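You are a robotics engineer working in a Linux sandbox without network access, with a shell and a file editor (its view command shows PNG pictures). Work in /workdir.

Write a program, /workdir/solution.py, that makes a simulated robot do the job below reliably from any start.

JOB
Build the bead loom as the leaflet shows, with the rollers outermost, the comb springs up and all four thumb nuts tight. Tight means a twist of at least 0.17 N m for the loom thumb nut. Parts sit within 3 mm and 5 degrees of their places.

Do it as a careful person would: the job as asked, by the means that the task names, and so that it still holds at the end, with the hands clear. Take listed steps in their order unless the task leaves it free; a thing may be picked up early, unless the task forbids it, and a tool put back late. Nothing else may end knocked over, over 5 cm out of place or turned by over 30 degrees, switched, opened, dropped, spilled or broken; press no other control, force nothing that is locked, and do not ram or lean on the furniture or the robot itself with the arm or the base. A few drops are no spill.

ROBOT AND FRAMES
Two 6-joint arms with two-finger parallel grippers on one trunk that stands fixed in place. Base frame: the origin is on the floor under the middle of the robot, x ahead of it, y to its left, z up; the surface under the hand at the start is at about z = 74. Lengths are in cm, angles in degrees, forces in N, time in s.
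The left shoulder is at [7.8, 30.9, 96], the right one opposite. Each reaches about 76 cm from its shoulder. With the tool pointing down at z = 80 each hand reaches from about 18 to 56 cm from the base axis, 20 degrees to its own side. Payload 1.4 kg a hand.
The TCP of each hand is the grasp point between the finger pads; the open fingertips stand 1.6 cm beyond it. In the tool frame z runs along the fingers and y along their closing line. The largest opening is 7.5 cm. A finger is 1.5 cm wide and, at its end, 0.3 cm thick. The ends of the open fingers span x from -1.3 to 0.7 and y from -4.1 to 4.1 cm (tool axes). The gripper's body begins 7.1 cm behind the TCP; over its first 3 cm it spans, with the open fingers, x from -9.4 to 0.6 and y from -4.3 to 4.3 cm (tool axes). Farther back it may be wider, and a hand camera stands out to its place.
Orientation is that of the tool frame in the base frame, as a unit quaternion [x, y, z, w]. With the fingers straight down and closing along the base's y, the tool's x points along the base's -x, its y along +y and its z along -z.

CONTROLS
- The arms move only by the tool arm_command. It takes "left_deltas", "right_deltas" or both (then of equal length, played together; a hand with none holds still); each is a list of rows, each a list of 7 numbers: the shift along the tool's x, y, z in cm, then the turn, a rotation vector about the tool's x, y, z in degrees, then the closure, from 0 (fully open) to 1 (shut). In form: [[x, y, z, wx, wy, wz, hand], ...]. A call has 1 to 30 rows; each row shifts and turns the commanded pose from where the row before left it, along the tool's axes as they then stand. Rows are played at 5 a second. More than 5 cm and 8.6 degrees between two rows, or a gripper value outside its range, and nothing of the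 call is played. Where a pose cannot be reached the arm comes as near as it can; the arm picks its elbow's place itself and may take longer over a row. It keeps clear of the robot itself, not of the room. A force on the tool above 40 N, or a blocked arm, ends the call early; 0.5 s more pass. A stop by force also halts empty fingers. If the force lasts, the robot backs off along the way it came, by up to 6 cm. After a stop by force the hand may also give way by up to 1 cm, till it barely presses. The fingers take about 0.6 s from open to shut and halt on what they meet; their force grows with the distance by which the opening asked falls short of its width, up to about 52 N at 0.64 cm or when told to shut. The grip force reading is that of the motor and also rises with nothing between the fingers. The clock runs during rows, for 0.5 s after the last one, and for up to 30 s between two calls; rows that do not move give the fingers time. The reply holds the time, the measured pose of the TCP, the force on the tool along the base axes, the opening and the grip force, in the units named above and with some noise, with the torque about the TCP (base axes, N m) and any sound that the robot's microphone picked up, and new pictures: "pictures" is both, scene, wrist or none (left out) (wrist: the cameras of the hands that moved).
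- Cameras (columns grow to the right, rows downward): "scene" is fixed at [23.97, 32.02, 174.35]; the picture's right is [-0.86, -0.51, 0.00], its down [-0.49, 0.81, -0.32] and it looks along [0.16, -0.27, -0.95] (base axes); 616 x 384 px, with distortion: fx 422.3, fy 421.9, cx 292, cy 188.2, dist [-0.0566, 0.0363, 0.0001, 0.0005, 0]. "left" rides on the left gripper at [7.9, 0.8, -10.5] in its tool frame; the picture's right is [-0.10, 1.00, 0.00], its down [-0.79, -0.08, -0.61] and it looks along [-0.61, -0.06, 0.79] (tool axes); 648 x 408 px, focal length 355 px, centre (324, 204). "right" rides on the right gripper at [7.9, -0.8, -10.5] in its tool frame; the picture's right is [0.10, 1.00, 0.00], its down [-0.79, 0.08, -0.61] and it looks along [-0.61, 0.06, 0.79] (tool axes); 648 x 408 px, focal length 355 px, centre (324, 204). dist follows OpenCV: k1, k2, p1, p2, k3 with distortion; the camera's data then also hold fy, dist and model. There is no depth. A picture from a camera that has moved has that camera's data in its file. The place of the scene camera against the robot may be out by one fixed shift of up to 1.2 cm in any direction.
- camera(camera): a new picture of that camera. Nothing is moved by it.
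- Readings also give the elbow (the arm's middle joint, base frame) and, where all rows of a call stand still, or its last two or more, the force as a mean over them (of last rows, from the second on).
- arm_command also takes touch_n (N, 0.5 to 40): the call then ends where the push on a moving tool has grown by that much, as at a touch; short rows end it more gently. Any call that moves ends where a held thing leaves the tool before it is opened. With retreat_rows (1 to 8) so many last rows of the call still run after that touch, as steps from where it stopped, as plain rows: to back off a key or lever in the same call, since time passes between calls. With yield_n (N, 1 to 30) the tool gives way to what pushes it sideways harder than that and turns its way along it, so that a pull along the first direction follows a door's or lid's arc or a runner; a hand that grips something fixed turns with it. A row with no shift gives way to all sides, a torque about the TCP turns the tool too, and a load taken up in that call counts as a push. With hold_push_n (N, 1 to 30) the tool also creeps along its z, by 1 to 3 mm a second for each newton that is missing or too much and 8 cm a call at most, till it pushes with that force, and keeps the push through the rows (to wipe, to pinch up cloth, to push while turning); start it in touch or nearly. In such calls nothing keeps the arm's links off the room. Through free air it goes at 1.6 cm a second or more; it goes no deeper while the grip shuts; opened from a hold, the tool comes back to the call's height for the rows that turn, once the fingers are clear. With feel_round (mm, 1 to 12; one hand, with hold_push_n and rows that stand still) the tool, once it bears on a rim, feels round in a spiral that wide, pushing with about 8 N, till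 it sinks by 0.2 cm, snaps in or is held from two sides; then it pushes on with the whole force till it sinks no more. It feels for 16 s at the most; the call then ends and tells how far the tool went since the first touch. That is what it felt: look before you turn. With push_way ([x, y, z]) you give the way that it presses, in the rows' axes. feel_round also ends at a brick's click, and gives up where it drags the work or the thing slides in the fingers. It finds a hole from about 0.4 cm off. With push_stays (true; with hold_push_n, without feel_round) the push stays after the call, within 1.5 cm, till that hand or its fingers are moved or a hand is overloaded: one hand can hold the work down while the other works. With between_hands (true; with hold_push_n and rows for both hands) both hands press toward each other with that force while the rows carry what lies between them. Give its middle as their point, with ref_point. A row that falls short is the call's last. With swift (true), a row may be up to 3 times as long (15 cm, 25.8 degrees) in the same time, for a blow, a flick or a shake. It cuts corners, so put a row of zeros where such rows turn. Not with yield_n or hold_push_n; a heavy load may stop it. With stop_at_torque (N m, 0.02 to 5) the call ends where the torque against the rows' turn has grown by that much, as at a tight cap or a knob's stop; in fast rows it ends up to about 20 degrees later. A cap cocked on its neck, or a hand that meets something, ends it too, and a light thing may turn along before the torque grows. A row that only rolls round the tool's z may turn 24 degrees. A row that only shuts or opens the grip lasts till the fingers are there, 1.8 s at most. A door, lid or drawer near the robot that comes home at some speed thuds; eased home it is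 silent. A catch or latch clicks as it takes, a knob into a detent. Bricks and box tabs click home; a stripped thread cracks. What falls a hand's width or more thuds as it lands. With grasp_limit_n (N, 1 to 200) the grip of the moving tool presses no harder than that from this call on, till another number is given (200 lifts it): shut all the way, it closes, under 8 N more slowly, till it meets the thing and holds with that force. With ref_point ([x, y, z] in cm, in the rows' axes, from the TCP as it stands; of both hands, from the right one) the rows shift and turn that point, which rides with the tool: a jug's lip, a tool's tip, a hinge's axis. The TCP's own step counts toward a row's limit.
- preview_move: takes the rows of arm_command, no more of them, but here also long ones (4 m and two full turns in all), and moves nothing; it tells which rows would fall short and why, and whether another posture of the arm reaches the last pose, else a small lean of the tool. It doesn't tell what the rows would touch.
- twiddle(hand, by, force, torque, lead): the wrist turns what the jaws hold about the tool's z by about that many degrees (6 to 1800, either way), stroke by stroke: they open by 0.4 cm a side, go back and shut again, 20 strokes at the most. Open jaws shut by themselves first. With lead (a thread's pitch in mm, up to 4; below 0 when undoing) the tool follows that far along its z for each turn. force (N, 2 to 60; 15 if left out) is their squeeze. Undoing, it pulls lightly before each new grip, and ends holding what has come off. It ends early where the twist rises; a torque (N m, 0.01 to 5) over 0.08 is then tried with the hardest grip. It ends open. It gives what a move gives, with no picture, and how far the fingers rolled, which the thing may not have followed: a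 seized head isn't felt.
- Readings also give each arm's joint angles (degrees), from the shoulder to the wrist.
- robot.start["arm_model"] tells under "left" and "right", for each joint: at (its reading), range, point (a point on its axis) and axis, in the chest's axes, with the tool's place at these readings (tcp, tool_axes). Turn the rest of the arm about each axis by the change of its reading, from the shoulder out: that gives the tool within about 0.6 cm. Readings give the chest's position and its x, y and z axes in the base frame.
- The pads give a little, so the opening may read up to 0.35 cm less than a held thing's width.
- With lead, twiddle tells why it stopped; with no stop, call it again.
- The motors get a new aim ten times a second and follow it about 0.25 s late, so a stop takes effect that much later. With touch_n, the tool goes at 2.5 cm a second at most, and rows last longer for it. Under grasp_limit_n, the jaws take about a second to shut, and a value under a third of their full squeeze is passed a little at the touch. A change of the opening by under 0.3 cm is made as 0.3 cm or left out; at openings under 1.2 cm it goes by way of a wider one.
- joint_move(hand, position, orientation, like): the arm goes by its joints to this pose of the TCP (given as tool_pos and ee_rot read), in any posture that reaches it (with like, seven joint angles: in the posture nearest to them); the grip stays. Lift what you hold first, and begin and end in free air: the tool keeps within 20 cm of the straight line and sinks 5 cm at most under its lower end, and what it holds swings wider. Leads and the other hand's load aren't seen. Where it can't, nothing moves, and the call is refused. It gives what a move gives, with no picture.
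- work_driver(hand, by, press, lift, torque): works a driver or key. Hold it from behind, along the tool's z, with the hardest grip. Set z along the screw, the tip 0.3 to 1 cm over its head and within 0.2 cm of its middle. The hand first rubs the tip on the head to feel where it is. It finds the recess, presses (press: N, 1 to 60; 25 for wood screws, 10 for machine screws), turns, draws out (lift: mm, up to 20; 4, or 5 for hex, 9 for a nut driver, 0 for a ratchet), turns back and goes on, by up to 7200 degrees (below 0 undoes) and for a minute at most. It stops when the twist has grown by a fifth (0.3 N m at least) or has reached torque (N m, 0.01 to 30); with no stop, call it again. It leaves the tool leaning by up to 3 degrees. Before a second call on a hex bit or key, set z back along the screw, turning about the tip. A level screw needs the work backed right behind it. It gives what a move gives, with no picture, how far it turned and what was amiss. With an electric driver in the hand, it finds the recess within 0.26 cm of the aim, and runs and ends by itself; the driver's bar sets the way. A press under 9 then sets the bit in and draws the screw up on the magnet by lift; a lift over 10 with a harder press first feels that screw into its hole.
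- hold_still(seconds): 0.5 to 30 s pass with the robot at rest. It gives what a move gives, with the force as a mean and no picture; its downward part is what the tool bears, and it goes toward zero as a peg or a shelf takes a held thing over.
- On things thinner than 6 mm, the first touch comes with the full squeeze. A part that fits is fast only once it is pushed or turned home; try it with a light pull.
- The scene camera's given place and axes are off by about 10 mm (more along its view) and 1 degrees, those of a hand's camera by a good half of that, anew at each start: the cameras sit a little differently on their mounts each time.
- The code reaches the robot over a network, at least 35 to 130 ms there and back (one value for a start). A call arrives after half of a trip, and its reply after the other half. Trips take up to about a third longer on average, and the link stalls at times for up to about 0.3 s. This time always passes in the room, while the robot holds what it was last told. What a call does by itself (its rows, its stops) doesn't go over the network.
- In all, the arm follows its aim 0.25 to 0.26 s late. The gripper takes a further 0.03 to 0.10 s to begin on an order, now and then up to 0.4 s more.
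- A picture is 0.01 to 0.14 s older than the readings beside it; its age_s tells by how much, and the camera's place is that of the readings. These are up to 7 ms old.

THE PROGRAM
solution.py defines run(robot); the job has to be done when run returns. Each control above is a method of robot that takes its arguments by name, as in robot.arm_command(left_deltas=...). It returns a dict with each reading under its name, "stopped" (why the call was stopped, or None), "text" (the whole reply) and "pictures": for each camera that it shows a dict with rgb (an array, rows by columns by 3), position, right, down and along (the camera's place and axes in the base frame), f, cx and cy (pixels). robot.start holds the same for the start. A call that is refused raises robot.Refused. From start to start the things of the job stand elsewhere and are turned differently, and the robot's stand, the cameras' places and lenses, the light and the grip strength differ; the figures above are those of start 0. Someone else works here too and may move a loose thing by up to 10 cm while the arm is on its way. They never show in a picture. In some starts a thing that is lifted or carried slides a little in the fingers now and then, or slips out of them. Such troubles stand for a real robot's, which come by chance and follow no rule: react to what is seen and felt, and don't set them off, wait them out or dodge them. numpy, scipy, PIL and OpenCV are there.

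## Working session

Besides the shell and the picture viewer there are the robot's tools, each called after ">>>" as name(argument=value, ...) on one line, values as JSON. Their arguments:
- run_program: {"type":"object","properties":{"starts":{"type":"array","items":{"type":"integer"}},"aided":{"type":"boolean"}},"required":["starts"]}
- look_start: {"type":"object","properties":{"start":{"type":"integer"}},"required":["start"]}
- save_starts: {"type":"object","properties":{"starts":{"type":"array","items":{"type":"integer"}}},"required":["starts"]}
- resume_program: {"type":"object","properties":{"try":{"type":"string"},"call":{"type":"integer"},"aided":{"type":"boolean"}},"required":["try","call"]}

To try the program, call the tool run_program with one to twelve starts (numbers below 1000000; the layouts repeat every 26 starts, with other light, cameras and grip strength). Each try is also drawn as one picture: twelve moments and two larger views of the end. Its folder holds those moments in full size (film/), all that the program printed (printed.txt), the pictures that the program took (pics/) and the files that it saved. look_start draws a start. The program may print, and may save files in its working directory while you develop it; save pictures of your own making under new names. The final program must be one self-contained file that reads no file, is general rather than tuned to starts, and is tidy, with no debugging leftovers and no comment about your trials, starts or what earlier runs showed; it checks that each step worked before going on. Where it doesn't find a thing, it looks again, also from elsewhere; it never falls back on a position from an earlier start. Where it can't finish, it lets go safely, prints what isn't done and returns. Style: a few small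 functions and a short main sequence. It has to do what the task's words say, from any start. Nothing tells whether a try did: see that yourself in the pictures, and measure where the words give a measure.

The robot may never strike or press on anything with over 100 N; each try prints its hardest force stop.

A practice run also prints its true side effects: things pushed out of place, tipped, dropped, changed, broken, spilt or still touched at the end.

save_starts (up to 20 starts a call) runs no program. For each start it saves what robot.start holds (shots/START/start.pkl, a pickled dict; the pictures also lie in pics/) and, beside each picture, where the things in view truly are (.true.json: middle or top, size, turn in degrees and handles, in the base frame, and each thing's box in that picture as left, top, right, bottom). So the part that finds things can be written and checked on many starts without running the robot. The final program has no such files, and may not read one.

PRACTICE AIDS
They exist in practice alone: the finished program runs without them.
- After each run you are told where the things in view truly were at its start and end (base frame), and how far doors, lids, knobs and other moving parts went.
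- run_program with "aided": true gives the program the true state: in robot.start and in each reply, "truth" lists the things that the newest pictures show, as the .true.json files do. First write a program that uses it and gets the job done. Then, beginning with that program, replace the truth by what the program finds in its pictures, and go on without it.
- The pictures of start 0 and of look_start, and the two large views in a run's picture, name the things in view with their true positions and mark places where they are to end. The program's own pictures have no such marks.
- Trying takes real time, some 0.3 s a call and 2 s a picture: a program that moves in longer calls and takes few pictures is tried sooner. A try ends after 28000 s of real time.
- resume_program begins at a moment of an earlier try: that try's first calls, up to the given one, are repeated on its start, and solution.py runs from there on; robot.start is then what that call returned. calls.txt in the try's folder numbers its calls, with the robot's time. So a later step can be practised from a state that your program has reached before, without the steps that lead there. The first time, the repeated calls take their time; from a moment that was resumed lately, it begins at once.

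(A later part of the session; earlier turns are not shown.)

```bash
cd /workdir && cat src/g_bench.py src/h_skills.py
```

```text
# ---------------------------------------------------------------- what lies on the bench

LYING = [(0.5, 0.5, 0.12, 0.8, 0.8, 6.0), (1.2, 1.2, 0.7, 4.0, 4.0, 10.0)]
FLAT, LEANING = (0.6, 0.6, 0.1, 0.8, 0.8, 8), (0.6, 0.6, 0.5, 18, 18, 10)
CALIBRATION_VIEWS = [  # place on the base, then yaw from the arm's heading, pitch, roll and distance
    (0, 2, 0, 15, 0, 34), (0, 9, 55, 5, 0, 27), (0, 10, -60, 8, 0, 25), (2, -8, 0, 40, 0, 27),
    (0, -6, -35, 28, 15, 29), (-1, 11, 10, -3, -15, 24), (0, 3, 40, 30, -12, 24), (0, 11, -15, 25, 20, 23)]
SURVEY_VIEWS = [  # place relative to the base, on the arm's own side, and yaw from the arm's heading
    (-2, 31, 0), (11, 26, 0), (13, 8, 0), (-4, 42, -30), (-11, 12, -35), (7, 38, 25), (13, 15, -45),
    (-9, 28, 50), (-6, 52, 0), (13, 0, 35), (0, 22, -60), (-11, 0, 0), (4, 44, -50), (15, 22, 45)]

HOLDER_VIEWS = [(0, 31, 0), (6, 34, -25), (-2, 36, 30)]


def viewpoint(arm, target, yaw, pitch, roll, distance, bodies):
    """A reachable pose, near the one asked for, whose camera sees the target just clear of the fingertips."""
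    heading = np.degrees(np.arctan2(*(np.array(target) - spot(arm.shoulder))[1::-1]))
    yaws, pitches, distances = np.meshgrid(np.arange(-60, 61, 15), np.arange(-30, 41, 5), np.arange(-3, 16, 3))
    change = ((yaws / 30) ** 2 + (pitches / 12) ** 2 + (distances / 6) ** 2).ravel()
    sight = spot(arm.mount) + (distance + distances.reshape(-1, 1)) * [-0.43, 0, 0.9]
    poses = shift(*target) @ pointing(heading + yaw + yaws.ravel(), pitch + pitches.ravel(), roll) @ shift(*-sight.T)
    angles = arm.angles_for(poses)
    usable = np.flatnonzero((joint_room(angles) > 3) & (angles[:, 2] < 135))
    for index in usable[change[usable].argsort()]:
        cloud = carry(poses[index:index + 1], arm.points())
        if cloud[..., Z].min() > TABLE + 10 and clearance(cloud, bodies, 3.0)[0] > 2.9:
            return poses[index]
    return None


def patches(mask, least):
    """The pixels of each connected patch of a mask, the largest first."""
    closed = cv2.morphologyEx(mask.astype(np.uint8), cv2.MORPH_CLOSE, np.ones((5, 5)))
    count, labels = cv2.connectedComponents(cv2.morphologyEx(closed, cv2.MORPH_OPEN, np.ones((3, 3))))
    found = [np.argwhere(labels == label)[:, ::-1]
             for label in np.flatnonzero(np.bincount(labels.ravel()) >= least) if label]
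    return sorted(found, key=len, reverse=True)


def find_on_patch(view, shape, colour, pixels, rests, height, bodies, spread=FLAT):
    """The best match of a body to a coloured patch, over its ways to lie on a top of that height."""
    best, mask = Match(LEVEL), view.blurred(colour, 1)
    unknown = view.cover([*view.hand, *bodies]) & ~view.masks[colour]
    mask = np.where(unknown, 0.5, mask).astype(np.float32)
    for rank, rest in enumerate(rests):
        middle = carry(rest, shape.centre)[0]
        places = view.on_plane(pixels[RANDOM.integers(len(pixels), size=(1500, 2))].mean(1), height + middle[Z])
        yaws = RANDOM.uniform(0, 360, 1500)
        poses = shift(places[:, X], places[:, Y], height) @ turn(Z, yaws) @ shift(*-middle[:2]) @ rest
        fill = sample(mask, view.project(carry(poses, shape.core))).mean(1)
        for pose in poses[np.argsort(-fill)[:4]]:
            match = view.locate(shape, colour, pose, spread, bodies)
            if match.score > best.score + 0.05 * (rank > 0):
                best = match
            if best.edges > 0.85 and best.colour > 0.85 and shape is not CHEEK:
                break
    return best


class Bench:
    """The two arms, and what they know of the things on the table."""

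    def __init__(self, robot):
        self.robot, self.arms = robot, [Arm(robot, "left"), Arm(robot, "right")]
        self.base = self.room = self.rack = self.tray = None
        self.parts, self.working, self.lost_at, self.troubles = [], None, None, 0

    def loose(self, kind):
        return [part for part in self.parts if part.kind is kind and part.seat is None]

    def free_seats(self, kind):
        taken = {part.seat for part in self.parts if part.kind is kind}
        return [seat for seat in range(len(kind.seats)) if seat not in taken]

    def slack_nuts(self):
        return [part for part in self.parts if part.kind is NUTS and part.seat is not None and not part.tight]

    def bodies(self, *without):
        fixed = [(ROBOT_STAND, LEVEL), (ROOM, self.room), (BASE, self.base), (RACK, self.rack), (TRAY, self.tray)]
        parts = [part.body for part in self.parts if part not in without and part.held is None]
        return [(shape, pose) for shape, pose in fixed if pose is not None] + parts

    def forget(self, part):
        self.parts.remove(part)
        self.lost_at = np.r_[spot(part.pose)[:2], TABLE]

    def over_base(self, point, margin=0):
        return (abs(carry(inv(self.base), point)[0, :2]) < BASE.corners.max(0)[:2] + margin).all()

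    def is_clear(self, part, pose):
        """Whether a part set down in that pose would touch nothing but what it stands on."""
        cloud = carry(pose, np.vstack([part.kind.shape.corners, part.kind.shape.edges[::3, :3]]))
        others = [body for body in self.bodies(part) if body[0] is not BASE or not self.over_base(spot(pose))]
        return clearance(cloud[None], others, 1.5)[0] > 1.2

    def free_places(self, part, rests):
        """Poses in which a part could be set down, on the base or before it."""
        tops = [(0, y, BASE_TOP) for y in (-4, 4)] + [(-11.5, y, 0) for y in (-6, 6)]
        shape, poses = part.kind.shape, []
        for (x, y, z), yaw, rest in itertools.product(tops, range(0, 360, 30), rests):
            pose = self.base @ shift(x, y, z) @ turn(Z, yaw) @ shift(*-carry(rest, shape.centre)[0, :2]) @ rest
            known = any(np.allclose(part.kind.nearest_alike(pose, other), other)
                        for other in poses if norm(spot(pose - other)) < 0.01)
            on_top = abs(carry(inv(self.base) @ pose, shape.corners)[:, X] - x).max() < (5.5 if z else 4)
            if on_top and not known and self.is_clear(part, pose):
                poses.append(pose)
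        return poses

    def rocking_places(self, comb):
        """Poses for righting a comb bar: on its edge, one end over the base's side to leave room for a finger."""
        poses = [self.base @ shift(x, y, BASE_TOP) @ way @ ROCKING
                 for x in (-3.7, 3.7) for y in (-6.3, 6.3) for way in HALF_TURN]
        return [pose for pose in poses if self.is_clear(comb, pose)]

    def arm_near(self, pose):
        return min(self.arms, key=lambda arm: norm(spot(pose) - spot(arm.shoulder)))

    def use(self, arm):
        """Makes this the working arm, and gets the other out of its way."""
        if self.working is not arm:
            if self.working is not None:
                self.park(self.working)
            self.working = arm

    def park(self, arm):
        arm.travel(arm.pose_at(FOLDED * [arm.side, 1, 1, 1, 1, 1]), self.bodies())

    def view_from(self, arm, target, yaw=0, pitch=10, roll=0, distance=33):
        """Takes the hand to where its camera sees the target, and a picture there. None if it cannot get there."""
        pose = viewpoint(arm, target, yaw, pitch, roll, distance, self.bodies())
        if pose is None:
            return None
        self.use(arm)
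        try:
            arm.travel(pose, self.bodies())
        except OutOfReach:
            return None
        return arm.look()

    def find_base(self, arm):
        """Looks over the middle of the table till the base shows, and fits the camera to the fingers there."""
        for x, y, yaw in [(43, 7, 0), (43, 7, 25), (40, 14, 0), (46, 0, 0), (43, 7, -25)]:
            target = (x, y, TABLE) if self.base is None else spot(self.base)
            view = self.view_from(arm, target, yaw * arm.side + 20 * arm.side, 15, 0, 42)
            if view is None:
                continue
            arm.set_gap(2.6)
            narrow, gap = arm.look(), arm.gap
            arm.set_gap(OPEN)
            share, mount = fit_camera_mount([view, narrow], [arm.gap, gap], arm.mount)
            if share < 0.6:
                continue
            arm.mount = mount
            view = arm.look()
            matches = [find_on_patch(view, BASE, "wood", pixels, [LEVEL], TABLE, [], (1.5, 1.5, 1.5, 3, 3, 4))
                       for pixels in patches(view.masks["wood"], 6000)[:2]]
            match = max(matches, key=lambda m: m.score, default=Match(LEVEL))
            if match.edges > 0.75 and match.seen > 100 and match.colour > 0.7:
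                pose = match.pose @ HALF_TURN[int(match.pose[X, X] < 0)]
                return view, pose
        raise Trouble("the base is not to be seen")

    def calibrate(self, arm):
        """Learns the arm's errors from pictures of the base, taken from all round."""
        view, pose = self.find_base(arm)
        if self.base is None:
            self.base = self.room = level(pose, TABLE)
        sightings = []

        def note(view, match):
            spread = inv(match.information + np.eye(6) * 0.01) * 0.12 + np.diag(np.repeat([0.04, 0.07], 3) ** 2)
            sightings.append((arm.angles, inv(view.eye) @ match.pose @ shift(*BASE.centre),
                              np.linalg.cholesky(inv(spread)).T))
            angles, seen, weights = map(np.array, zip(*sightings))

            def misses(errors):
                expected = inv(arm.pose_at(angles, errors) @ arm.mount) @ self.base @ shift(*BASE.centre)
                return (weights @ untwist(inv(seen) @ expected)[..., None]).ravel()
            fit = least_squares(lambda e: np.r_[np.arcsinh(misses(e) / 3) * 3, e / DOUBT], arm.errors)
            arm.errors = fit.x

        note(view, view.locate(BASE, "wood", pose, (1, 1, 1, 2, 2, 2), axes=pose))
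        for extra, (x, y, yaw, pitch, roll, distance) in itertools.product((0, 20), CALIBRATION_VIEWS):
            if len(sightings) > len(CALIBRATION_VIEWS):
                break
            target = spot(self.base @ shift(x, y * arm.side, BASE_TOP))
            view = self.view_from(arm, target, (yaw + extra) * arm.side, pitch, roll * arm.side, distance)
            doubt = max(0.3, 2.0 / len(sightings))
            match = view and view.locate(BASE, "wood", self.base, np.repeat([doubt, 1.5 * doubt], 3), axes=self.base)
            if match and match.edges > 0.88 and match.seen > 60:
                note(view, match)
        if len(sightings) < 5:
            raise Trouble("the base shows too badly to calibrate by")

    def on_table(self, point):
        x, y, z = carry(inv(self.room), point)[0]
        return -17.5 < x < 26 and x + abs(y) < 63 and abs(y) < 68 and -1 < z < 11

    def missing(self):
        return [kind for kind in KINDS if sum(part.kind is kind for part in self.parts) < len(kind.seats)]

    def locate_part(self, view, part, *spreads):
        """Fits a part near its known pose and notes where it is. In doubt it is also tried the other way round."""
        kind, bodies = part.kind, self.bodies(part)
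        match = view.locate_within(kind.shape, kind.colour, part.pose, spreads, bodies)
        if match.good and np.isfinite(part.proof):
            flipped = view.locate(kind.shape, kind.colour, match.pose @ kind.flip, spreads[0], bodies)
            part.proof += match.closeness - flipped.closeness
            if part.proof < 0:
                part.proof, match = -part.proof, flipped
        if match.good:
            part.pose = kind.nearest_alike(match.pose, part.pose)
        return match

    def loom(self):
        """The base with its cheeks as one shape, and the bodies of all other parts that lie somewhere."""
        cheeks = [part for part in self.parts if part.kind is CHEEKS and part.seat is not None]
        others = [part.body for part in self.parts if part.held is None and part not in cheeks]
        return loom_shape(tuple(part.seat for part in cheeks)), others

    def move_base(self, pose):
        """Notes where the base is, and moves all that is on it to match."""
        moved = level(pose, TABLE)
        for part in self.parts:
            if part.held is None and self.over_base(spot(part.pose)):
                part.pose = moved @ inv(self.base) @ part.pose
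        self.base = moved

    def locate_loom(self, view, *hiding):
        """The pose of the base with its cheeks as this picture shows it."""
        loom, others = self.loom()
        for spread in [(0.3, 0.3, 0.3, 0.5, 0.5, 1.0), (1.5, 1.5, 0.3, 0.5, 0.5, 4), (5, 5, 0.3, 0.5, 0.5, 12)]:
            match = view.locate(loom, "wood", self.base, spread, [*others, *hiding], axes=self.base)
            if match.good and match.edges > 0.55 + 0.05 * spread[0]:
                self.move_base(match.pose)
                return match.pose
        raise Trouble("the loom is not where it was")

    def find_loom(self):
        """Looks at the whole loom from above, from one side after another, till it shows."""
        for yaw in (0, 35, -35, 60, -60):
            if view := self.view_from(self.working, spot(self.base), yaw, 15, 0, 38):
                with contextlib.suppress(Trouble):
                    return self.locate_loom(view)
                for pixels in patches(view.masks["wood"], 4000)[:1]:
                    match = find_on_patch(view, self.loom()[0], "wood", pixels, [LEVEL], TABLE, [],
                                          (2, 2, 0.3, 0.5, 0.5, 6))
                    if match.good and match.edges > 0.65:
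                        self.move_base(max(match.pose @ HALF_TURN, key=lambda pose: pose[:3, X] @ self.base[:3, X]))
        raise Trouble("the loom is not to be seen")

    def find_holder(self, view, shape, colour, side):
        """The rack or the tray, on its side of the base."""
        brown = cv2.morphologyEx(view.masks["brown"].astype(np.uint8), cv2.MORPH_OPEN, np.ones((3, 3)))
        pixels = np.argwhere(brown)[:, ::-1]
        x, y, _ = carry(inv(self.room), view.on_plane(pixels, TABLE + 1.5)).T
        pixels = pixels[(abs(x) < 16) & (y * side > 18) & (y * side < 50)]
        if len(pixels) < 1200:
            return None
        spread, pitch = (1.0, 1.0, 0.05, 0.2, 0.2, 5), RACK_SLOTS[1, Y, 3] - RACK_SLOTS[0, Y, 3]
        first = find_on_patch(view, shape, colour, pixels, [LEVEL], TABLE, self.bodies(), spread)
        others = [view.locate(shape, colour, first.pose @ shift(y=step), spread, self.bodies())
                  for step in (-pitch, pitch)]
        match = max(first, *others, key=lambda match: match.score)
        whole = view.shows(carry(match.pose, shape.core), []).mean() > 0.85
        return match.pose if whole and match.edges > (0.3 if shape is FULL_RACK else 0.5) and match.seen > 60 else None

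    def check_holder(self, point):
        """Looks again at the rack or the tray, whichever is on the side of that point: it may have been moved."""
        arm = self.arms[int(carry(inv(self.room), point)[0, Y] < 0)]
        name, shape = ("rack", RACK) if arm.side > 0 else ("tray", TRAY)
< truncated lines 272-462 >
...hift(y=-carry(held, kind.shape.centre)[0, Y]) @ held
    arm.glide(shift(z=2.5) @ arm.tool, 0.5)
    locate_load(arm, arm.look(), IN_HAND[1:])


def height_over(arm, goal):
    return (arm.tool @ arm.load.held)[Z, 3] - goal[Z, 3]


def foot_of(arm):
    """The lowest point of the load's middle line, in the tool's frame."""
    part = arm.load
    pose = arm.tool @ part.held
    return carry(inv(arm.tool), np.r_[spot(pose)[:2], carry(pose, part.kind.shape.corners)[:, Z].min()])[0]


def lower(arm, goal, entry, push, floor=-1.0):
    """From just above its entry, lowers the load till it is at the floor or goes no further under that push."""
    foot, force = foot_of(arm), 2
    arm.sink(height_over(arm, goal) - entry + 0.35)
    while force <= push and (height := height_over(arm, goal)) > floor + 0.15:
        inside = height + FLEX * force < entry - 0.2
        if inside:
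            arm.press(shift(z=max(height - 0.6, floor, -0.3)) @ goal @ inv(arm.load.held), force, foot)
        elif force < 10:
            arm.bear(force, foot)
        force += 6 if height_over(arm, goal) > height - 0.12 else 0


def sight_seat(bench, arm, seat):
    """Finds the load in the hand and the loom in a new picture. Returns the load's pose in that seat."""
    view = arm.look()
    locate_load(arm, view)
    return arm.load.kind.nearest_alike(bench.locate_loom(view, arm.load.body) @ seat, arm.load.pose)


def is_fast(bench, arm):
    """Tries the nut in the hand with a light pull: it is fast unless it rises well clear and leaves the cap behind."""
    nut = arm.load
    cap = min((part for part in bench.parts if part.kind is CAPS),
              key=lambda part: norm(spot(part.pose) - spot(nut.pose)))

    def heights():
        match = arm.look().locate(CAP, CAPS.colour, cap.pose, (0.05, 0.05, 0.5, 1, 1, 1), [(NUT, arm.tool @ nut.held)])
        return np.array([match.pose[Z, 3], (arm.tool @ nut.held)[Z, 3]])

    before = heights()
    for lift in (0.3, 0.65):
        for _ in range(4):
            if (rise := (arm.tool @ nut.held)[Z, 3] - before[1]) < lift:
                arm.sink(rise - lift - 0.15)
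        cap_rise, nut_rise = heights() - before
        if cap_rise > 0.4 * nut_rise or nut_rise < 0.7 * lift:
            return True
    return False


def start_thread(bench, arm):
    """Gives a nut that rests on its stud a first turn. If it has not caught, it is lifted and turned back."""
    start = arm.tool
    arm.screw(spot(start @ arm.load.held), np.arange(5, FIRST_TURN + 1, 5), stop_at_torque=SNUG)
    if is_fast(bench, arm):
        arm.sink(max((arm.tool - start)[Z, 3] + 0.1, 0.4))
        arm.bear(6, foot_of(arm))
        return True
    arm.glide(shift(z=0.7) @ start)
    return False


def insert(bench, arm, seat):
    """Brings the load down into its seat on the loom; where it sticks, it is lifted and aimed a little differently."""
    part, kind = arm.load, arm.load.kind
    sight = functools.partial(sight_seat, bench, arm, seat)

    def enter(entry, floor):
        goal = sight()
        for along, across in AIMS:
            x, y = unit(spot(goal)[:2] - spot(arm.tool @ arm.mount)[:2])
            aim = shift(along * x - across * y, along * y + across * x, entry)
            for within in kind.within * np.linspace(1, 2, 7):
                if arm.settle(aim @ goal @ inv(part.held), foot_of(arm), within, 0.4, 8) == 0:
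                    break
                goal = sight()
            lower(arm, goal, entry, kind.push, floor)
            low_enough = max(kind.drop + 0.25 * (height_over(arm, goal) < 0.15), floor + 0.3)
            goal = sight()
            if start_thread(bench, arm) if kind is NUTS else height_over(arm, goal) < low_enough:
                return
            arm.sink(height_over(arm, goal) - entry - 0.55)
            goal = sight()
        raise Trouble(f"the {kind.name} does not go into its place")

    goal = bench.base @ seat
    for _ in range(3):
        arm.travel(shift(z=min(kind.entries[0] + 2, HOVER)) @ goal @ inv(part.held), bench.bodies())
        goal = sight()
        if norm(spot(goal)[:2] - spot(part.pose)[:2]) < 1.2:
            break
    arm.glide(shift(z=kind.entries[0] + 0.55) @ goal @ inv(part.held), 0.4)
    for entry, following in zip(kind.entries, [*kind.entries[1:], -1.4]):
        enter(entry, following + 0.4)


def let_go(arm):
    """Opens the fingers a little and draws the hand off."""
    part = arm.load
    arm.set_gap(approach_gap(part.width))
    part.pose, part.held, arm.load = arm.tool @ part.held, None, None
    arm.glide(raised(arm.tool, 1.5 + 1.5 * way_up(arm.tool)[Z]), 0.5)


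def set_down(bench, arm, pose):
    """Sets the load down on a free top."""
    part = arm.load
    arm.travel(shift(z=2.0) @ pose @ inv(part.held), bench.bodies())
    locate_load(arm, arm.look())
    arm.glide(shift(z=0.8) @ pose @ inv(part.held), 0.4)
    arm.settle(pose @ inv(part.held), foot_of(arm), 0.2, 0.6, 4, gently=True)
    lower(arm, pose, 0.5, 2)
    let_go(arm)
    part.pose = shift(z=(pose - part.pose)[Z, 3]) @ part.pose
    if rocks(pose):
        arm.setbacks.append(arm.tool)
        bench.forget(part)
    arm.rise()


def lay_down(bench):
    """The last resort for a load that has no proper place: it is lowered onto the mat before the base."""
    arm = bench.working
    lowest = carry(arm.tool, arm.points())[:, Z].min()
    place = spot(bench.base @ shift(-11.5, 0, 3))
    arm.travel(shift(*place - np.r_[spot(arm.tool)[:2], lowest]) @ arm.tool, bench.bodies())
    arm.sink(2.8)
    let_go(arm)


def sits_right(kind, pose, goal):
    error = untwist(inv(goal) @ kind.nearest_alike(pose, goal))
    return np.less([norm(error[:2]), abs(error[Z]), norm(error[3:])], kind.slack).all()


def check_seat(bench, part, seat):
    """Looks at a part from the side and notes it as fitted if it sits right. It takes two pictures to reject it."""
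    kind, good, bad = part.kind, 0, 0
    part.seat, part.proof, seen = None, 0.0 if kind is CHEEKS else np.inf, None
    for yaw in (0, 40, -40, 70, -70):
        target = spot(bench.base @ kind.seats[seat])
        if bad >= 2 or not (view := bench.view_from(bench.working, target, yaw, 22, 0, 25)):
            continue
        goal = bench.locate_loom(view) @ kind.seats[seat]
        part.pose = max(goal @ HALF_TURN, key=lambda pose: pose[:3, X] @ part.pose[:3, X])
        match = bench.locate_part(view, part, *ON_LOOM)
        if match.good and part.proof > 0.05:
            seen, weight = part.pose, 1 if match.edges > 0.7 else 0.5
            if not sits_right(kind, seen, goal):
                bad += weight
            elif (good := good + weight) >= 1:
                part.seat, part.pose = seat, bench.base @ kind.seats[seat]
                return
    if seen is None:
        bench.forget(part)
    else:
        part.pose = seen
    raise Trouble(f"the {kind.name} does not sit right")


def put(bench, transfer):
    """Fits the held part in its seat."""
    insert(bench, transfer.arm, inv(bench.base) @ transfer.goal)
    let_go(transfer.arm)
    check_seat(bench, transfer.part, transfer.seat)
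    bench.troubles = 0


def twist_home(arm, point):
    """Turns a snug nut on in small, growing steps. True once it resists firmly, False if it proves to run free."""
    twists, step = [], 2.5
    for firm in np.linspace(TIGHT, 0.8 * TIGHT, 12):
        twists.append(np.nan_to_num(arm.screw(point, np.array([0.5, 1]) * step)))
        step += 0.6 * (twists[-1] < TIGHT)
        if len(twists) > 2 and max(twists[-3:]) < FREE:
            return False
        if len(twists) > 2 and np.median(twists[-3:]) > firm:
            return True
    return False


def swing_back(arm, holds):
    """Takes the open fingers back over the top of the nut, to the first hold of the stroke."""
    reached = norm(untwist(inv(arm.tool) @ holds)[:, 3:], axis=1).argmin()
    back = np.r_[reached, reached, np.arange(reached, 0, -2), 0, 0, 0, 0, 0]
    lifts = np.r_[0.7, np.full(len(back) - 4, 1.4), 0.9, 0.4, 0]
    arm.follow(arm.angles_for(shift(z=lifts) @ holds[back]), swift=True)


def sight_nut(bench, arm, nut):
    """Finds a nut on its stud in a new picture. Returns where to take it, and its height above its seat."""
    view = arm.look()
    seat = bench.locate_loom(view) @ NUTS.seats[nut.seat]
    for spread in ON_LOOM:
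        nut.pose = seat @ shift(z=np.clip(nut.pose[Z, 3] - seat[Z, 3], 0, STUD_TIP))
        if bench.locate_part(view, nut, spread).good and sits_right(NUTS, nut.pose, seat):
            offset = spot(inv(seat) @ nut.pose)
            in_line = spread is ON_LOOM[0] and offset[Z] < STUD_TIP + 0.3
            return seat @ (shift(z=np.clip(offset[Z], 0, STUD_TIP)) if in_line else shift(*offset)), offset[Z]
    raise Trouble("the thumb nut does not show on its stud")


def press_home(arm, place):
    """Bears down on a nut whose cheek has come up in its mortise. Returns where the nut then is."""
    held = inv(arm.tool) @ place
    for force in (8, 14, 20, 3):
        arm.bear(force, FINGERTIPS)
    return shift(*spot(arm.tool @ held - place)) @ place


def tighten(bench, nut):
    """Runs a nut down its stud in strokes with a light grip, and makes it tight with the full grip."""
    arm, holds = plan_stroke(bench, nut)
    gap, snug = approach_gap(NUTS.widths[0]), False

    bench.use(arm)
    arm.set_gap(gap)
    arm.travel(raised(bench.base @ NUTS.seats[nut.seat] @ holds[0], 2.5), bench.bodies())
    arm.glide(sight_nut(bench, arm, nut)[0] @ holds[0], 0.4)
    for _ in range(int(10 * 360 / STROKE_STEP / len(holds)) + 3):
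        place, height = sight_nut(bench, arm, nut)
        arm.settle(NUTS.nearest_alike(place, arm.tool @ inv(holds[0])) @ holds[0], FINGERTIPS, 0.15, tries=4)
        arm.set_gap(0, grasp_limit_n=FULL_GRIP if snug else LIGHT_GRIP)
        if abs(arm.gap - NUTS.widths[0]) > 0.5:
            raise Trouble("the fingers missed the thumb nut")
        if height > 0.3 + STUD_TIP * (not snug):
            place = press_home(arm, place)
        if snug:
            nut.tight, snug = twist_home(arm, spot(place)) and height < 0.3, False
        else:
            turns = np.arange(2, len(holds), 2) * STROKE_STEP
            snug = not arm.screw(spot(place), turns, stop_at_torque=SNUG, swift=True) < 1.1 * SNUG
        arm.set_gap(gap)
        if nut.tight:
            arm.glide(raised(arm.tool, 2.0), 0.5)
            bench.troubles = 0
            return
        swing_back(arm, place @ holds)
    raise Trouble("the thumb nut does not get tight")


def seat_under(bench, kind, pose):
    """The free seat into which a held part in that pose has found its way, if any."""
    for seat in bench.free_seats(kind):
        miss = spot(pose) - spot(bench.base @ kind.seats[seat])
        if norm(miss[:2]) < 0.6 and miss[Z] < max(kind.entries[-1] - 0.25, kind.drop + 0.2):
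            return seat
    return None


def recover(bench):
    """After trouble: leaves the working hand empty and up, and finds again what has gone astray."""
    arm = bench.working
    part, where = arm.load, spot(arm.tool)
    arm.resync()
    if part is None:
        arm.ease_grip()
    elif (seat := seat_under(bench, part.kind, arm.tool @ part.held)) is not None:
        let_go(arm)
        check_seat(bench, part, seat)
    elif arm.gap < part.width - 0.6:
        part.pose, arm.load = arm.tool @ part.held, None
        bench.forget(part)
    arm.rise()
    if arm.load is None:
        arm.set_gap(OPEN)
    bench.find_loom()
    if arm.load:
        set_down(bench, arm, plan_set_down(bench, arm))
    for nut in bench.slack_nuts():
        check_seat(bench, nut, nut.seat)
    if part is None and where[Z] < TABLE + 5 and not bench.over_base(where):
        bench.check_holder(where)


def advance(bench, kind):
    """Tightens a nut, or moves a loose part to its seat or to where it can be held better."""
    if bench.lost_at is not None or not (bench.loose(kind) or bench.slack_nuts()):
        bench.survey()
        bench.troubles += 3 * (not bench.loose(kind))
    for nut, seat in itertools.product(bench.loose(NUTS), bench.free_seats(NUTS)):
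        if sits_right(NUTS, nut.pose, bench.base @ NUTS.seats[seat]):
            nut.seat = seat     # on its stud it may have caught, so it is never lifted from there
    if bench.slack_nuts():
        tighten(bench, bench.slack_nuts()[0])
        return
    transfer = plan_next(bench, kind)
    take(bench, transfer)
    if transfer.seat is None:
        set_down(bench, transfer.arm, transfer.goal)
    else:
        put(bench, transfer)


def fit_all(bench, kind):
    """Fits every part of a kind; whatever goes wrong is cleared up and planned anew. True if all are in."""
    troubled = False
    for arm in bench.arms:
        arm.setbacks.clear()
    for _ in range(MOST_STEPS):
        if not (troubled or bench.free_seats(kind) or bench.slack_nuts()):
            return True
        if bench.troubles > MOST_TROUBLES:
            break
        try:
            if troubled:
                recover(bench)
            else:
                advance(bench, kind)
            troubled = False
        except (Trouble, bench.robot.Refused) as trouble:
            print(f"{kind.name}: {trouble}")
            bench.working.setbacks.append(bench.working.tool)
            troubled, bench.troubles = True, bench.troubles + 1
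    return False


# ---------------------------------------------------------------- the job

def get_ready(bench):
    """Calibrates both arms and looks over the table. True if that has worked."""
    steps = [functools.partial(bench.park, bench.arms[1])]
    steps += [functools.partial(bench.calibrate, arm) for arm in bench.arms] + [bench.survey]
    for _ in range(4):
        try:
            for arm in bench.arms:
                arm.resync()
            while steps:
                steps[0]()
                steps.pop(0)
            return True
        except (Trouble, bench.robot.Refused) as trouble:
            print(f"getting ready: {trouble}")
    return False


def finish(bench):
    """Leaves the hands empty and clear of the work, and tells what is not done."""
    if arm := bench.working:
        for step in (recover, recover, lay_down):
            with contextlib.suppress(Trouble, bench.robot.Refused):
                if arm.load:
                    step(bench)
        with contextlib.suppress(Trouble, bench.robot.Refused):
            arm.ease_grip()
            bench.park(arm)
    undone = [f"{len(bench.free_seats(kind))} x {kind.name} not fitted" for kind in KINDS if bench.free_seats(kind)]
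    undone += ["a thumb nut is not tight"] * len(bench.slack_nuts())
    print("Not done: " + ", ".join(undone) if undone else "The loom is built.")


def run(robot):
    """Cheeks, rollers, comb bars, caps and thumb nuts, in the order of the leaflet."""
    bench = Bench(robot)
    if get_ready(bench):
        for kind in KINDS:
            if not fit_all(bench, kind):
                break
    finish(bench)
```

```bash
cd /workdir && sed -n 266,400p src/g_bench.py; sed -n 1,66p src/h_skills.py
```

```text
        return match.pose if whole and match.edges > (0.3 if shape is FULL_RACK else 0.5) and match.seen > 60 else None

    def check_holder(self, point):
        """Looks again at the rack or the tray, whichever is on the side of that point: it may have been moved."""
        arm = self.arms[int(carry(inv(self.room), point)[0, Y] < 0)]
        name, shape = ("rack", RACK) if arm.side > 0 else ("tray", TRAY)
        known, found = getattr(self, name), None
        for x, y, yaw in HOLDER_VIEWS:
            if view := self.view_from(arm, spot(self.room @ shift(x, y * arm.side)), yaw * arm.side, 10, 0, 38):
                setattr(self, name, None)
                found = self.find_holder(view, shape, "brown", arm.side)
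                setattr(self, name, known if found is None else found)
            if found is not None:
                return

    def note_holders(self, view):
        """Adds the tray, and the rack with its cheeks, if they are not known and show whole."""
        if self.tray is None:
            self.tray = self.find_holder(view, TRAY, "brown", -1)
        if self.rack is None and (rack := self.find_holder(view, FULL_RACK, "any wood", 1)) is not None:
            cheeks = [Part(CHEEKS, rack @ slot, proof=0.0) for slot in RACK_SLOTS]
            self.rack, self.parts = rack, self.parts + cheeks
            for _ in range(2):
                matches = [self.locate_part(view, cheek, (0.4, 0.4, 0.1, 0.3, 0.3, 2)) for cheek in cheeks]
                offsets = [spot(cheek.pose) for cheek in cheeks] - spot(self.rack @ RACK_SLOTS)
                self.rack = shift(*np.mean(offsets, 0)) @ self.rack
            if not all(match.good for match in matches) or np.mean([match.edges for match in matches]) < 0.8:
                self.rack, self.parts = None, self.parts[:-4]

    def tops_at(self, view, pixel):
        """The heights of the things on which a part seen at that pixel may lie."""
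        caps = [(CAP, shift(z=z) @ part.pose)
                for part in self.parts if part.kind is CAPS and part.seat is not None for z in (0, STUD_TIP)]
        for shape, pose in [body for body in self.bodies() if body[0] in (BASE, RACK, TRAY)] + caps:
            top = carry(pose, shape.pieces[0])[:, Z].max()
            if shape.distances(carry(inv(pose), view.on_plane(pixel, top + 0.7)))[0, 0] < 1.2:
                yield top

    def find_part(self, view, kind, pixels, least_share, astray):
        """A part on a coloured patch, if the picture shows that share of it. One that has gone astray may lean."""
        middle, best = pixels.mean(0)[None], Match(LEVEL)
        if not self.on_table(view.on_plane(middle, TABLE + 1)):
            return None
        for spread in [FLAT] + [LEANING] * astray:
            if best.edges < 0.75:
                margin = 0.08 * best.good
                for top in sorted({TABLE, TABLE + kind.stored, *self.tops_at(view, middle)}):
                    match = find_on_patch(view, kind.shape, kind.colour, pixels, kind.rests, top, self.bodies(), spread)
                    if match.good and match.score > best.score + margin and self.is_new(kind, match.pose):
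                        best = best if astray and self.shows_through(view, kind, match.pose) else match
        if best.edges < 0.8 * least_share or view.shows(carry(best.pose, kind.shape.core), []).mean() < least_share:
            return None
        return Part(kind, best.pose, proof=0.0 if kind is CHEEKS or astray and kind.flip is not None else np.inf)

    def note_parts(self, view, least_share, astray):
        """Adds the parts that were not known, and returns them."""
        count = len(self.parts)
        for kind in self.missing():
            if kind is CHEEKS and self.rack is None:
                continue
            known = [part.body for part in self.parts if part.kind is kind] + [(BASE, self.base)] * (kind is CHEEKS)
            found = patches(view.masks[kind.colour] & ~view.cover(known, 5), 120)[:8]
            while found and kind in self.missing():
                pixels = found.pop(0)
                if part := self.find_part(view, kind, pixels, least_share, astray):
                    self.parts.append(part)
                    rest = pixels[~view.cover([part.body], 5)[pixels[:, 1], pixels[:, 0]]]
                    found += [rest] * (len(rest) > 150)
        if astray and CHEEKS in self.missing():
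            self.note_cheek_on_base(view)
        return self.parts[count:]

    def note_cheek_on_base(self, view):
        """A stray cheek on the base has the colour of all around it, and is found by its stud."""
        known = view.cover([*view.hand, *(part.body for part in self.parts)], 2)
        matches = []
        for pixels in patches(view.masks["metal"] & view.cover([(BASE, self.base)], 6) & ~known, 25)[:3]:
            for rest, yaw in itertools.product(CHEEKS.rests, range(0, 360, 15)):
                pose = shift(z=TABLE + BASE_TOP) @ turn(Z, yaw) @ rest
                stud = carry(pose, CHEEK.trim[0].centre)[0]
                pose = shift(*view.on_plane(pixels.mean(0)[None], stud[Z])[0] - stud) @ pose
                if self.over_base(carry(pose, CHEEK.centre)) and self.is_new(CHEEKS, pose):
                    matches.append(view.locate(CHEEK, "wood", pose, (0.3, 0.3, 0.15, 0.8, 0.8, 6), self.bodies()))
        best = max(matches, key=lambda match: match.score, default=Match(LEVEL))
        if best.good and best.seen > 50:
            self.parts.append(Part(CHEEKS, best.pose, proof=0.0))

    def is_new(self, kind, pose):
        """Whether a part in that pose would lie on the table, and not where something else is known to be."""
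        core = carry(pose, kind.shape.core)
        inside = [(shape.distances(carry(inv(other), core)).min(1) < 0).mean()
                  for shape, other in self.bodies() if shape is not TRAY]
        return self.on_table(spot(pose)[None]) and max(inside) < 0.3

    def shows_through(self, view, kind, pose):
        """Whether a part's colour shows where other things would hide it: then it lies nearer than that pose."""
        core = carry(pose, kind.shape.core)
        coloured = sample(view.blurred(kind.colour, 0.5), view.project(core)) > 0.5
        return (coloured & ~view.shows(core, self.bodies())).mean() > 0.4

    def survey(self):
        """Looks over the table, from one place after another, till every part is known."""
        near, self.lost_at = self.lost_at, None
        views = [(arm, spot(self.room @ shift(x, y * arm.side)), yaw * arm.side)
                 for group in (SURVEY_VIEWS[:3], SURVEY_VIEWS[3:]) for arm in self.arms[::-1] for x, y, yaw in group]
        if astray := near is not None:
            views.sort(key=lambda view: norm(view[1] - near))
            views = [(self.working, near, yaw) for yaw in (0, 40, -40)] + views
        for count, (arm, target, yaw) in enumerate(views * 2):
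            if self.missing() and (view := self.view_from(arm, target, yaw)):
                found = self.note_parts(view, 0.85 if count < len(views) else 0.5, astray)
                self.note_holders(view)
                for part in found * astray:
                    self.confirm(part)
        self.tell_ends()

    def confirm(self, part):
        """Finds a stray part anew from close by. If it does not show again, it was a mistake."""
        self.parts.remove(part)
        for yaw in RANDOM.permutation([-60, -30, 0, 30, 60])[:3]:
            view = self.view_from(self.arm_near(part.pose), spot(part.pose), yaw, 10, 0, 25)
            if view and self.note_parts(view, 0.6, True):
                return

    def tell_ends(self):
        """Looks at the loose parts till it is clear of each which way round it is."""
        for yaw in (0, 25, -25, 50, -50):
            doubtful = [part for part in self.parts if part.seat is None and part.proof < 0.15]
            if not doubtful:
                return
            if view := self.view_from(self.arm_near(doubtful[0].pose), spot(doubtful[0].pose), yaw, 20, 0, 28):
                for part in doubtful:
                    self.locate_part(view, part, LYING[0])
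# ---------------------------------------------------------------- taking and putting

IN_HAND = [(0.04, 0.03, 0.04, 0.4, 0.3, 0.4), (0.2, 0.05, 0.2, 0.7, 0.7, 0.7),
           (0.3, 0.05, 0.3, 1, 4, 1), (1, 0.1, 1, 2, 18, 2)]
ON_LOOM = [(0.08, 0.08, 0.5, 2.0, 2.0, 2.0), (0.5, 0.5, 0.8, 6.0, 6.0, 8.0)]
LIGHT_GRIP, FULL_GRIP = 25, 200
MOST_TROUBLES = 12          # in a row, before the job is given up
MOST_STEPS = 70             # for the parts of one kind
SNUG = 0.1                  # N m: the rise of the twist that ends a stroke
FREE, TIGHT = 0.16, 0.33    # N m: what the wrist reads, with its own friction, at a free and at a tight nut
AIMS = [  # along the line of sight, and across
    (0, 0), (0.12, 0), (-0.12, 0), (0, 0), (0.24, 0), (-0.24, 0), (0, 0.08), (0, -0.08), (0.36, 0), (-0.36, 0)]


def locate_load(arm, view, spreads=IN_HAND):
    """Finds anew how the hand holds its part, which may have slid down between the pads."""
    part, kind = arm.load, arm.load.kind
    if arm.gap < part.width - 0.6:
        raise Trouble(f"the {kind.name} has slipped out")
    match = view.locate_within(kind.shape, kind.colour, arm.tool @ part.held, spreads, axes=arm.tool)
    if not (match.good and match.edges > 0.72):
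        slid = [view.locate(kind.shape, kind.colour, raised(arm.tool, -slide) @ part.held, IN_HAND[2], axes=arm.tool)
                for slide in np.arange(0.5, 0.6 * kind.shape.radius, 0.5)]
        match = max([match] + [other for other in slid if other.score > match.score + 0.06], key=lambda m: m.score)
    if match.good:
        part.held = inv(arm.tool) @ match.pose
    part.pose = arm.tool @ part.held


def take(bench, transfer):
    """Picks up the part, correcting the way down by what the hand's camera shows."""
    arm, part, kind = transfer.arm, transfer.part, transfer.part.kind
    hold, gap = inv(part.pose) @ transfer.pick, transfer.gap
    entry = carry(part.pose, kind.shape.core)[:, Z].max() + 0.15 - carry(transfer.pick, hand_points(gap))[:, Z].min()
    margin = min((gap - transfer.width) / 2, MARGIN)

    def sight():
        planned = part.pose
        if not bench.locate_part(arm.look(), part, *LYING).good:
            bench.forget(part)
            raise Trouble(f"the {kind.name} is not where it was")
        change = untwist(inv(planned) @ part.pose)
        if norm(change[:3]) > 1.5 or norm(change[3:]) > 10:
            raise Trouble(f"the {kind.name} lies otherwise than it seemed")
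        return part.pose @ hold

    bench.use(arm)
    arm.set_gap(gap)
    arm.travel(raised(transfer.pick, HOVER), bench.bodies())
    arm.glide(raised(sight(), entry + 0.6), 0.5)
    pick = sight()
    arm.settle(raised(pick, entry), FINGERTIPS, margin / 3, 0.4, 6, gently=arm.angles[2] < STRETCHED)
    if margin < 0.5:
        arm.sink(1.0)
    arm.glide(pick, 0.4)
    arm.settle(pick, FINGERTIPS, 0.17, tries=7, gently=True)
    miss = arm.misses(pick, FINGERTIPS)[0]
    if norm(miss[:2]) > 0.55 or miss[Z] < -0.45:
        raise Trouble(f"the fingers do not get round the {kind.name}")
    arm.set_gap(0, grasp_limit_n=FULL_GRIP)
    if not -0.5 < arm.gap - transfer.width < 0.25:
        raise Trouble(f"the fingers missed the {kind.name}")
    held = inv(arm.tool) @ pick @ transfer.held
    arm.load, part.width, part.held = part, arm.gap, shift(y=-carry(held, kind.shape.centre)[0, Y]) @ held
    arm.glide(shift(z=2.5) @ arm.tool, 0.5)
    locate_load(arm, arm.look(), IN_HAND[1:])
```

```bash
cd /workdir && cat dev/raw.py; ls dev; ls runs | tail -26; cat dev/m11.py; cat dev/m10.py
```

```text
exec(open('/workdir/dev/lib.py').read())
def raw_view(run,n,gap=3.9,mat=np.log([94.0,114.0,92.0])):
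    f=glob.glob('/workdir/runs/%s/pics/%03d_*.png'%(run,n))[0]; j=json.load(open(f[:-3]+'json')); j['rgb']=cv2.imread(f)[...,::-1].copy()
    side=1 if 'left' in f else -1
    eye=np.eye(4); eye[:3,:3]=Rotation.from_matrix(np.c_[j['right'],j['down'],j['along']]).as_matrix(); eye[:3,3]=j['position']
    mount=shift(7.94,0.77*side,-10.48)@turn(Z,5.6*side)@turn(Y,-37.7)@turn(Z,90); tool=eye@inv(mount)
    v=View(j,eye,hand_bodies(tool,gap),mat); v.rgb=j['rgb']; v.tool=tool; return v
def anchor(v,base,seats,others=lambda b:[],tries=4):
    """re-anchors the view so that the loom is at base"""
    loom=loom_shape(seats); best=Match(base)
    for i in range(tries):
        m=v.locate(loom,'wood',base,(1.5,1.5,1.5,3,3,3),others(base),axes=base)
        m=v.locate(loom,'wood',m.pose,(.3,.3,.3,.7,.7,.7),others(m.pose),axes=base)
        if m.score>best.score: best=m
        if best.edges>.85: break
    c=base@inv(best.pose); v.eye=c@v.eye; v.tool=c@v.tool; v.hand=[(s,c@p) for s,p in v.hand]; return best
def draw(v,bodies,sc=2,crop=None,tag=''):
    img=cv2.resize(v.rgb,None,fx=sc,fy=sc,interpolation=cv2.INTER_CUBIC).copy()
    for shape,pose in bodies:
        i,_=v.visible_edges(shape,pose,[b for b in bodies if b[1] is not pose])
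        for p in v.project(carry(pose,shape.edges[i,:3])): cv2.circle(img,tuple(((p+.5)*sc).astype(int).tolist()),1 if sc>2 else 0,(255,0,255),-1)
    if crop: img=img[crop[1]*sc:crop[3]*sc,crop[0]*sc:crop[2]*sc].copy()
    cv2.putText(img,str(tag),(4,16),0,.5,(255,255,255)); return img
arm1.py
bd.py
build.py
bund.py
bund2.py
cal1.pkl
cal1.py
cal2.py
cal3.py
cal4.py
cal5.py
cmp1.py
dims.py
dry.py
dryall.sh
fing1.py
fing2.py
geo1.pkl
geo1.py
geo2.py
grid.py
hooks.py
inhand.py
ins.py
kickfit.py
kin.py
lagplot.py
lay.py
lg.sh
lib.py
lib0.py
low.py
m1.py
m10.py
m11.py
m2.py
m3.py
m4.py
m5.py
m6.py
m7.py
m8.py
m9.py
map.py
mock.py
mont.py
nh.py
nl.sh
nutfit.py
nutov.py
odd.py
pf.py
pl.py
plot.py
pm.py
pp.py
ps2.py
ps3.py
pst.py
raw.py
replay.py
simset.py
sj.py
sl.py
sst.py
stiff.py
sub.py
surv.py
sv.py
tab.py
tau.py
tk.py
tr.sh
tw.py
vis0.py
030_start75
031_start75
032_start100
032_start101
032_start76
032_start77
032_start80
032_start82
032_start88
032_start89
032_start91
032_start92
032_start96
032_start99
033_start104
033_start105
033_start107
033_start109
033_start110
033_start111
033_start112
033_start113
033_start116
033_start119
033_start120
033_start121
def main(robot):
    b=restore(robot,STATE); TROUBLES[1]=8; MAXCALLS[0]=CALLS[0]+45
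    for p in b.parts:
        if p.kind is not CHEEKS: p.proof=np.inf
    b.troubles=0
    recover(b)
    kind=next(k for k in KINDS if b.free_seats(k))
    log('done',fit_all(b,kind)); show(b); finish(b)
def main(robot):
    TROUBLES[1]=16; MAXCALLS[0]=2400
    job(robot)
_gr=get_ready
def get_ready(b):
    r=_gr(b); show(b); checkpoint(b,'ready'); return r
```

```bash
cd /workdir && ls runs/032_start76 | head -30; sed -n 1,200p dev/hooks.py | head -90; grep -n "checkpoint" runs/032_start76/log.txt | head -30
```

```text
calls.txt
film
film.png
log.txt
matches.pkl
pics
plays.pkl
printed.txt
solution.py
state0096.pkl
state0108.pkl
state0137.pkl
state0163.pkl
state0176.pkl
state0199.pkl
state0211.pkl
state0278.pkl
state0293.pkl
state0317.pkl
state0329.pkl
state0349.pkl
state0361.pkl
state0395.pkl
state0408.pkl
state0435.pkl
state0464.pkl
state0484.pkl
state0516.pkl
state0529.pkl
state0552.pkl
# ---- dev hooks
import pickle,time,traceback,os
np.set_printoptions(precision=2,suppress=True,linewidth=200)
LOG=open('log.txt','w'); T0=time.time(); CALLS=[0]; SIM=[0]; MAXCALLS=[2500]; VIEWS=[]
import builtins
def log(*a): builtins.print('[%d %.0fs]'%(CALLS[0],SIM[0]),*a,file=LOG,flush=True)
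def fmt(T): return '%s'%untwist(T)
NAMES={id(v):k for k,v in list(globals().items()) if isinstance(v,Shape)}
class Spy:
    def __init__(s,r): s.r=r; s.start=r.start; s.Refused=r.Refused; s.truth=r.start.get('truth')
    def __getattr__(s,n):
        def f(**k):
            try: d=getattr(s.r,n)(**k)
            except s.r.Refused as e: CALLS[0]+=1; log('REFUSED',n,e); raise
            if CALLS[0]>=MAXCALLS[0]: raise SystemError('call cap')
            CALLS[0]+=1; SIM[0]=d.get('time',SIM[0]); s.truth=d.get('truth') or s.truth
            t=d['text']; extra=[l for l in t.split("\n") if not l.startswith(("time:","left_","right_","chest","picture","stops so"))and l.strip() and "joints allow a turn" not in l]
            if d.get('stopped') or (extra and n!='camera'): log('TEXT',n,d.get('stopped'),extra)
            return d
        return f
_vinit=View.__init__
def vinit(s,picture,eye,hand,mat):
    _vinit(s,picture,eye,hand,mat); s.n=len(VIEWS); VIEWS.append(1)
    pickle.dump(dict(pic={k:(cv2.imencode('.png',v)[1] if k=='rgb' else v) for k,v in picture.items()},eye=eye,tool=hand[0][1],gap=2*abs((inv(hand[0][1])@hand[1][1])[1,3]),mat=mat),open('v%03d.pkl'%s.n,'wb'))
View.__init__=vinit
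MATCHES=[]
_locate=View.locate
def locate(s,shape,colour,guess,spread,bodies=(),axes=None):
    m=_locate(s,shape,colour,guess,spread,bodies,axes); MATCHES.append((s.n,NAMES.get(id(shape),'FRAME'),guess,m.pose,m.seen,m.edges,m.colour,spread))
    if traceback.extract_stack()[-2].name!='find_on_patch': log('  v%d'%s.n,NAMES.get(id(shape),'FRAME'),'n%d e%.2f c%.2f'%(m.seen,m.edges,m.colour),'at',spot(m.pose),'d',spot(m.pose)-spot(guess),untwist(m.pose@inv(guess))[3:])
    return m
View.locate=locate
_fop=find_on_patch
def find_on_patch(view,shape,colour,pixels,*a,**k):
    m=_fop(view,shape,colour,pixels,*a,**k); log('  v%d patch'%view.n,NAMES.get(id(shape)),len(pixels),'n%d e%.2f c%.2f'%(m.seen,m.edges,m.colour),fmt(m.pose)); return m
_settle=Arm.settle
def settle(s,*a,**k):
    c=CALLS[0]; r=_settle(s,*a,**k); log('  settle in %d'%r,'miss',s.misses(a[0],a[1])[0]); return r
Arm.settle=settle
def snapshot(b):
    return dict(calls=CALLS[0],arms=[{k:v for k,v in vars(a).items() if k not in('robot','reply','load')} for a in b.arms],loads=[b.parts.index(a.load) if a.load else None for a in b.arms],
        fixed={k:v for k,v in vars(b).items() if k not in('arms','parts','working','robot')},working=b.working and b.working.name,
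        parts=[(KINDS.index(p.kind),{k:v for k,v in vars(p).items() if k!='kind'}) for p in b.parts])
def checkpoint(b,tag=''):
    pickle.dump(snapshot(b),open('state%04d.pkl'%CALLS[0],'wb')); pickle.dump(MATCHES,open('matches.pkl','wb')); log('CHECKPOINT',tag,'real %.0f cpu %.0f'%(time.time()-T0,time.process_time()))
def restore(robot,S):
    b=Bench(robot); vars(b).update(S['fixed']); b.parts=[Part(KINDS[k],**v) for k,v in S['parts']]; CALLS[0]=S['calls']
    for a,v,l in zip(b.arms,S['arms'],S['loads']): vars(a).update(v); a.load=None if l is None else b.parts[l]
    b.working={a.name:a for a in b.arms}.get(S['working']); return b
def show(b):
    log('base',fmt(b.base),'rack',b.rack is not None and fmt(b.rack),'tray',b.tray is not None and fmt(b.tray))
    for p in b.parts: log('   ',p.kind.name,p.seat,carry(p.pose,p.kind.shape.centre)[0],untwist(p.pose)[3:])
PLAYS=[]
_play=Arm.play
def play(s,commands,closures=None,**o):
    c0,m0=s.command.copy(),s.motors.copy(); r=_play(s,commands,closures,**o); PLAYS.append((CALLS[0],s.name,c0,m0,np.array(commands),s.motors.copy(),s.reply['time'],s.reply[s.name+'_contact_force'],traceback.extract_stack()[-2].name,{k:v for k,v in s.reply.items() if k not in('pictures','text','truth')})); return r
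Arm.play=play
def rep(arm,tag,goal=None,foot=np.eye(4)):
    r=arm.reply; log('  ',tag,'F',np.array(r[arm.name+'_contact_force']),'gap',arm.gap,'lag',arm.command-arm.motors,
      *(() if goal is None else ('off',spot(arm.tool@arm.load.held@foot)-spot(goal@foot),untwist(arm.tool@arm.load.held@inv(goal))[3:])))
def traced(name,before=None,after=None):
    f=globals()[name]
    def g(*a,**k):
        log(name.upper(),*(before(*a) if before else ()))
        try: r=f(*a,**k)
        except Trouble as t: log('TROUBLE in',name,t); raise
        if after: after(r,*a)
        return r
    globals()[name]=g
traced('plan_next',None,lambda t,b,k:log('  plan',k.name,t.arm.name,'seat',t.seat,'cost %.1f'%t.cost,'w',t.width,'pick',spot(t.pick),t.pick[:3,2],'put z',(t.goal@inv(t.part.pose)@t.pick)[:3,2]))
traced('take',None,lambda r,b,t:(rep(t.arm,'taken'),checkpoint(b,'taken')))
traced('put',None,lambda r,b,t:checkpoint(b,'put'))
traced('lower',lambda arm,goal,*a:('off',spot(arm.tool@arm.load.held)-spot(goal),untwist(arm.tool@arm.load.held@inv(goal))[3:]))
for n in ('recover','set_down','let_go','plan_regrip'): traced(n)
_ho=height_over
def height_over(arm,goal):
    h=_ho(arm,goal)
    if height_over.last!=CALLS[0]: height_over.last=CALLS[0]; log('   ',PLAYS[-1][8],'h %.2f'%h,'xy',(spot(arm.tool@arm.load.held)-spot(goal))[:2],untwist(arm.tool@arm.load.held@inv(goal))[3:],'F',np.array(arm.reply[arm.name+'_contact_force']))
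    return h
height_over.last=0
TROUBLES=[0,4]
_rec=recover
def recover(b):
    TROUBLES[0]+=1; checkpoint(b,'trouble')
    if TROUBLES[0]>=TROUBLES[1]: raise SystemError('too many troubles')
    return _rec(b)
def print(*a): log('PRINT',*a)
_screw=Arm.screw
def screw(s,axis,turns,**o):
    t0=s.tool; r=_screw(s,axis,turns,**o); d=untwist(inv(shift(*axis))@s.tool@inv(t0)@shift(*axis)); P=s.reply
```

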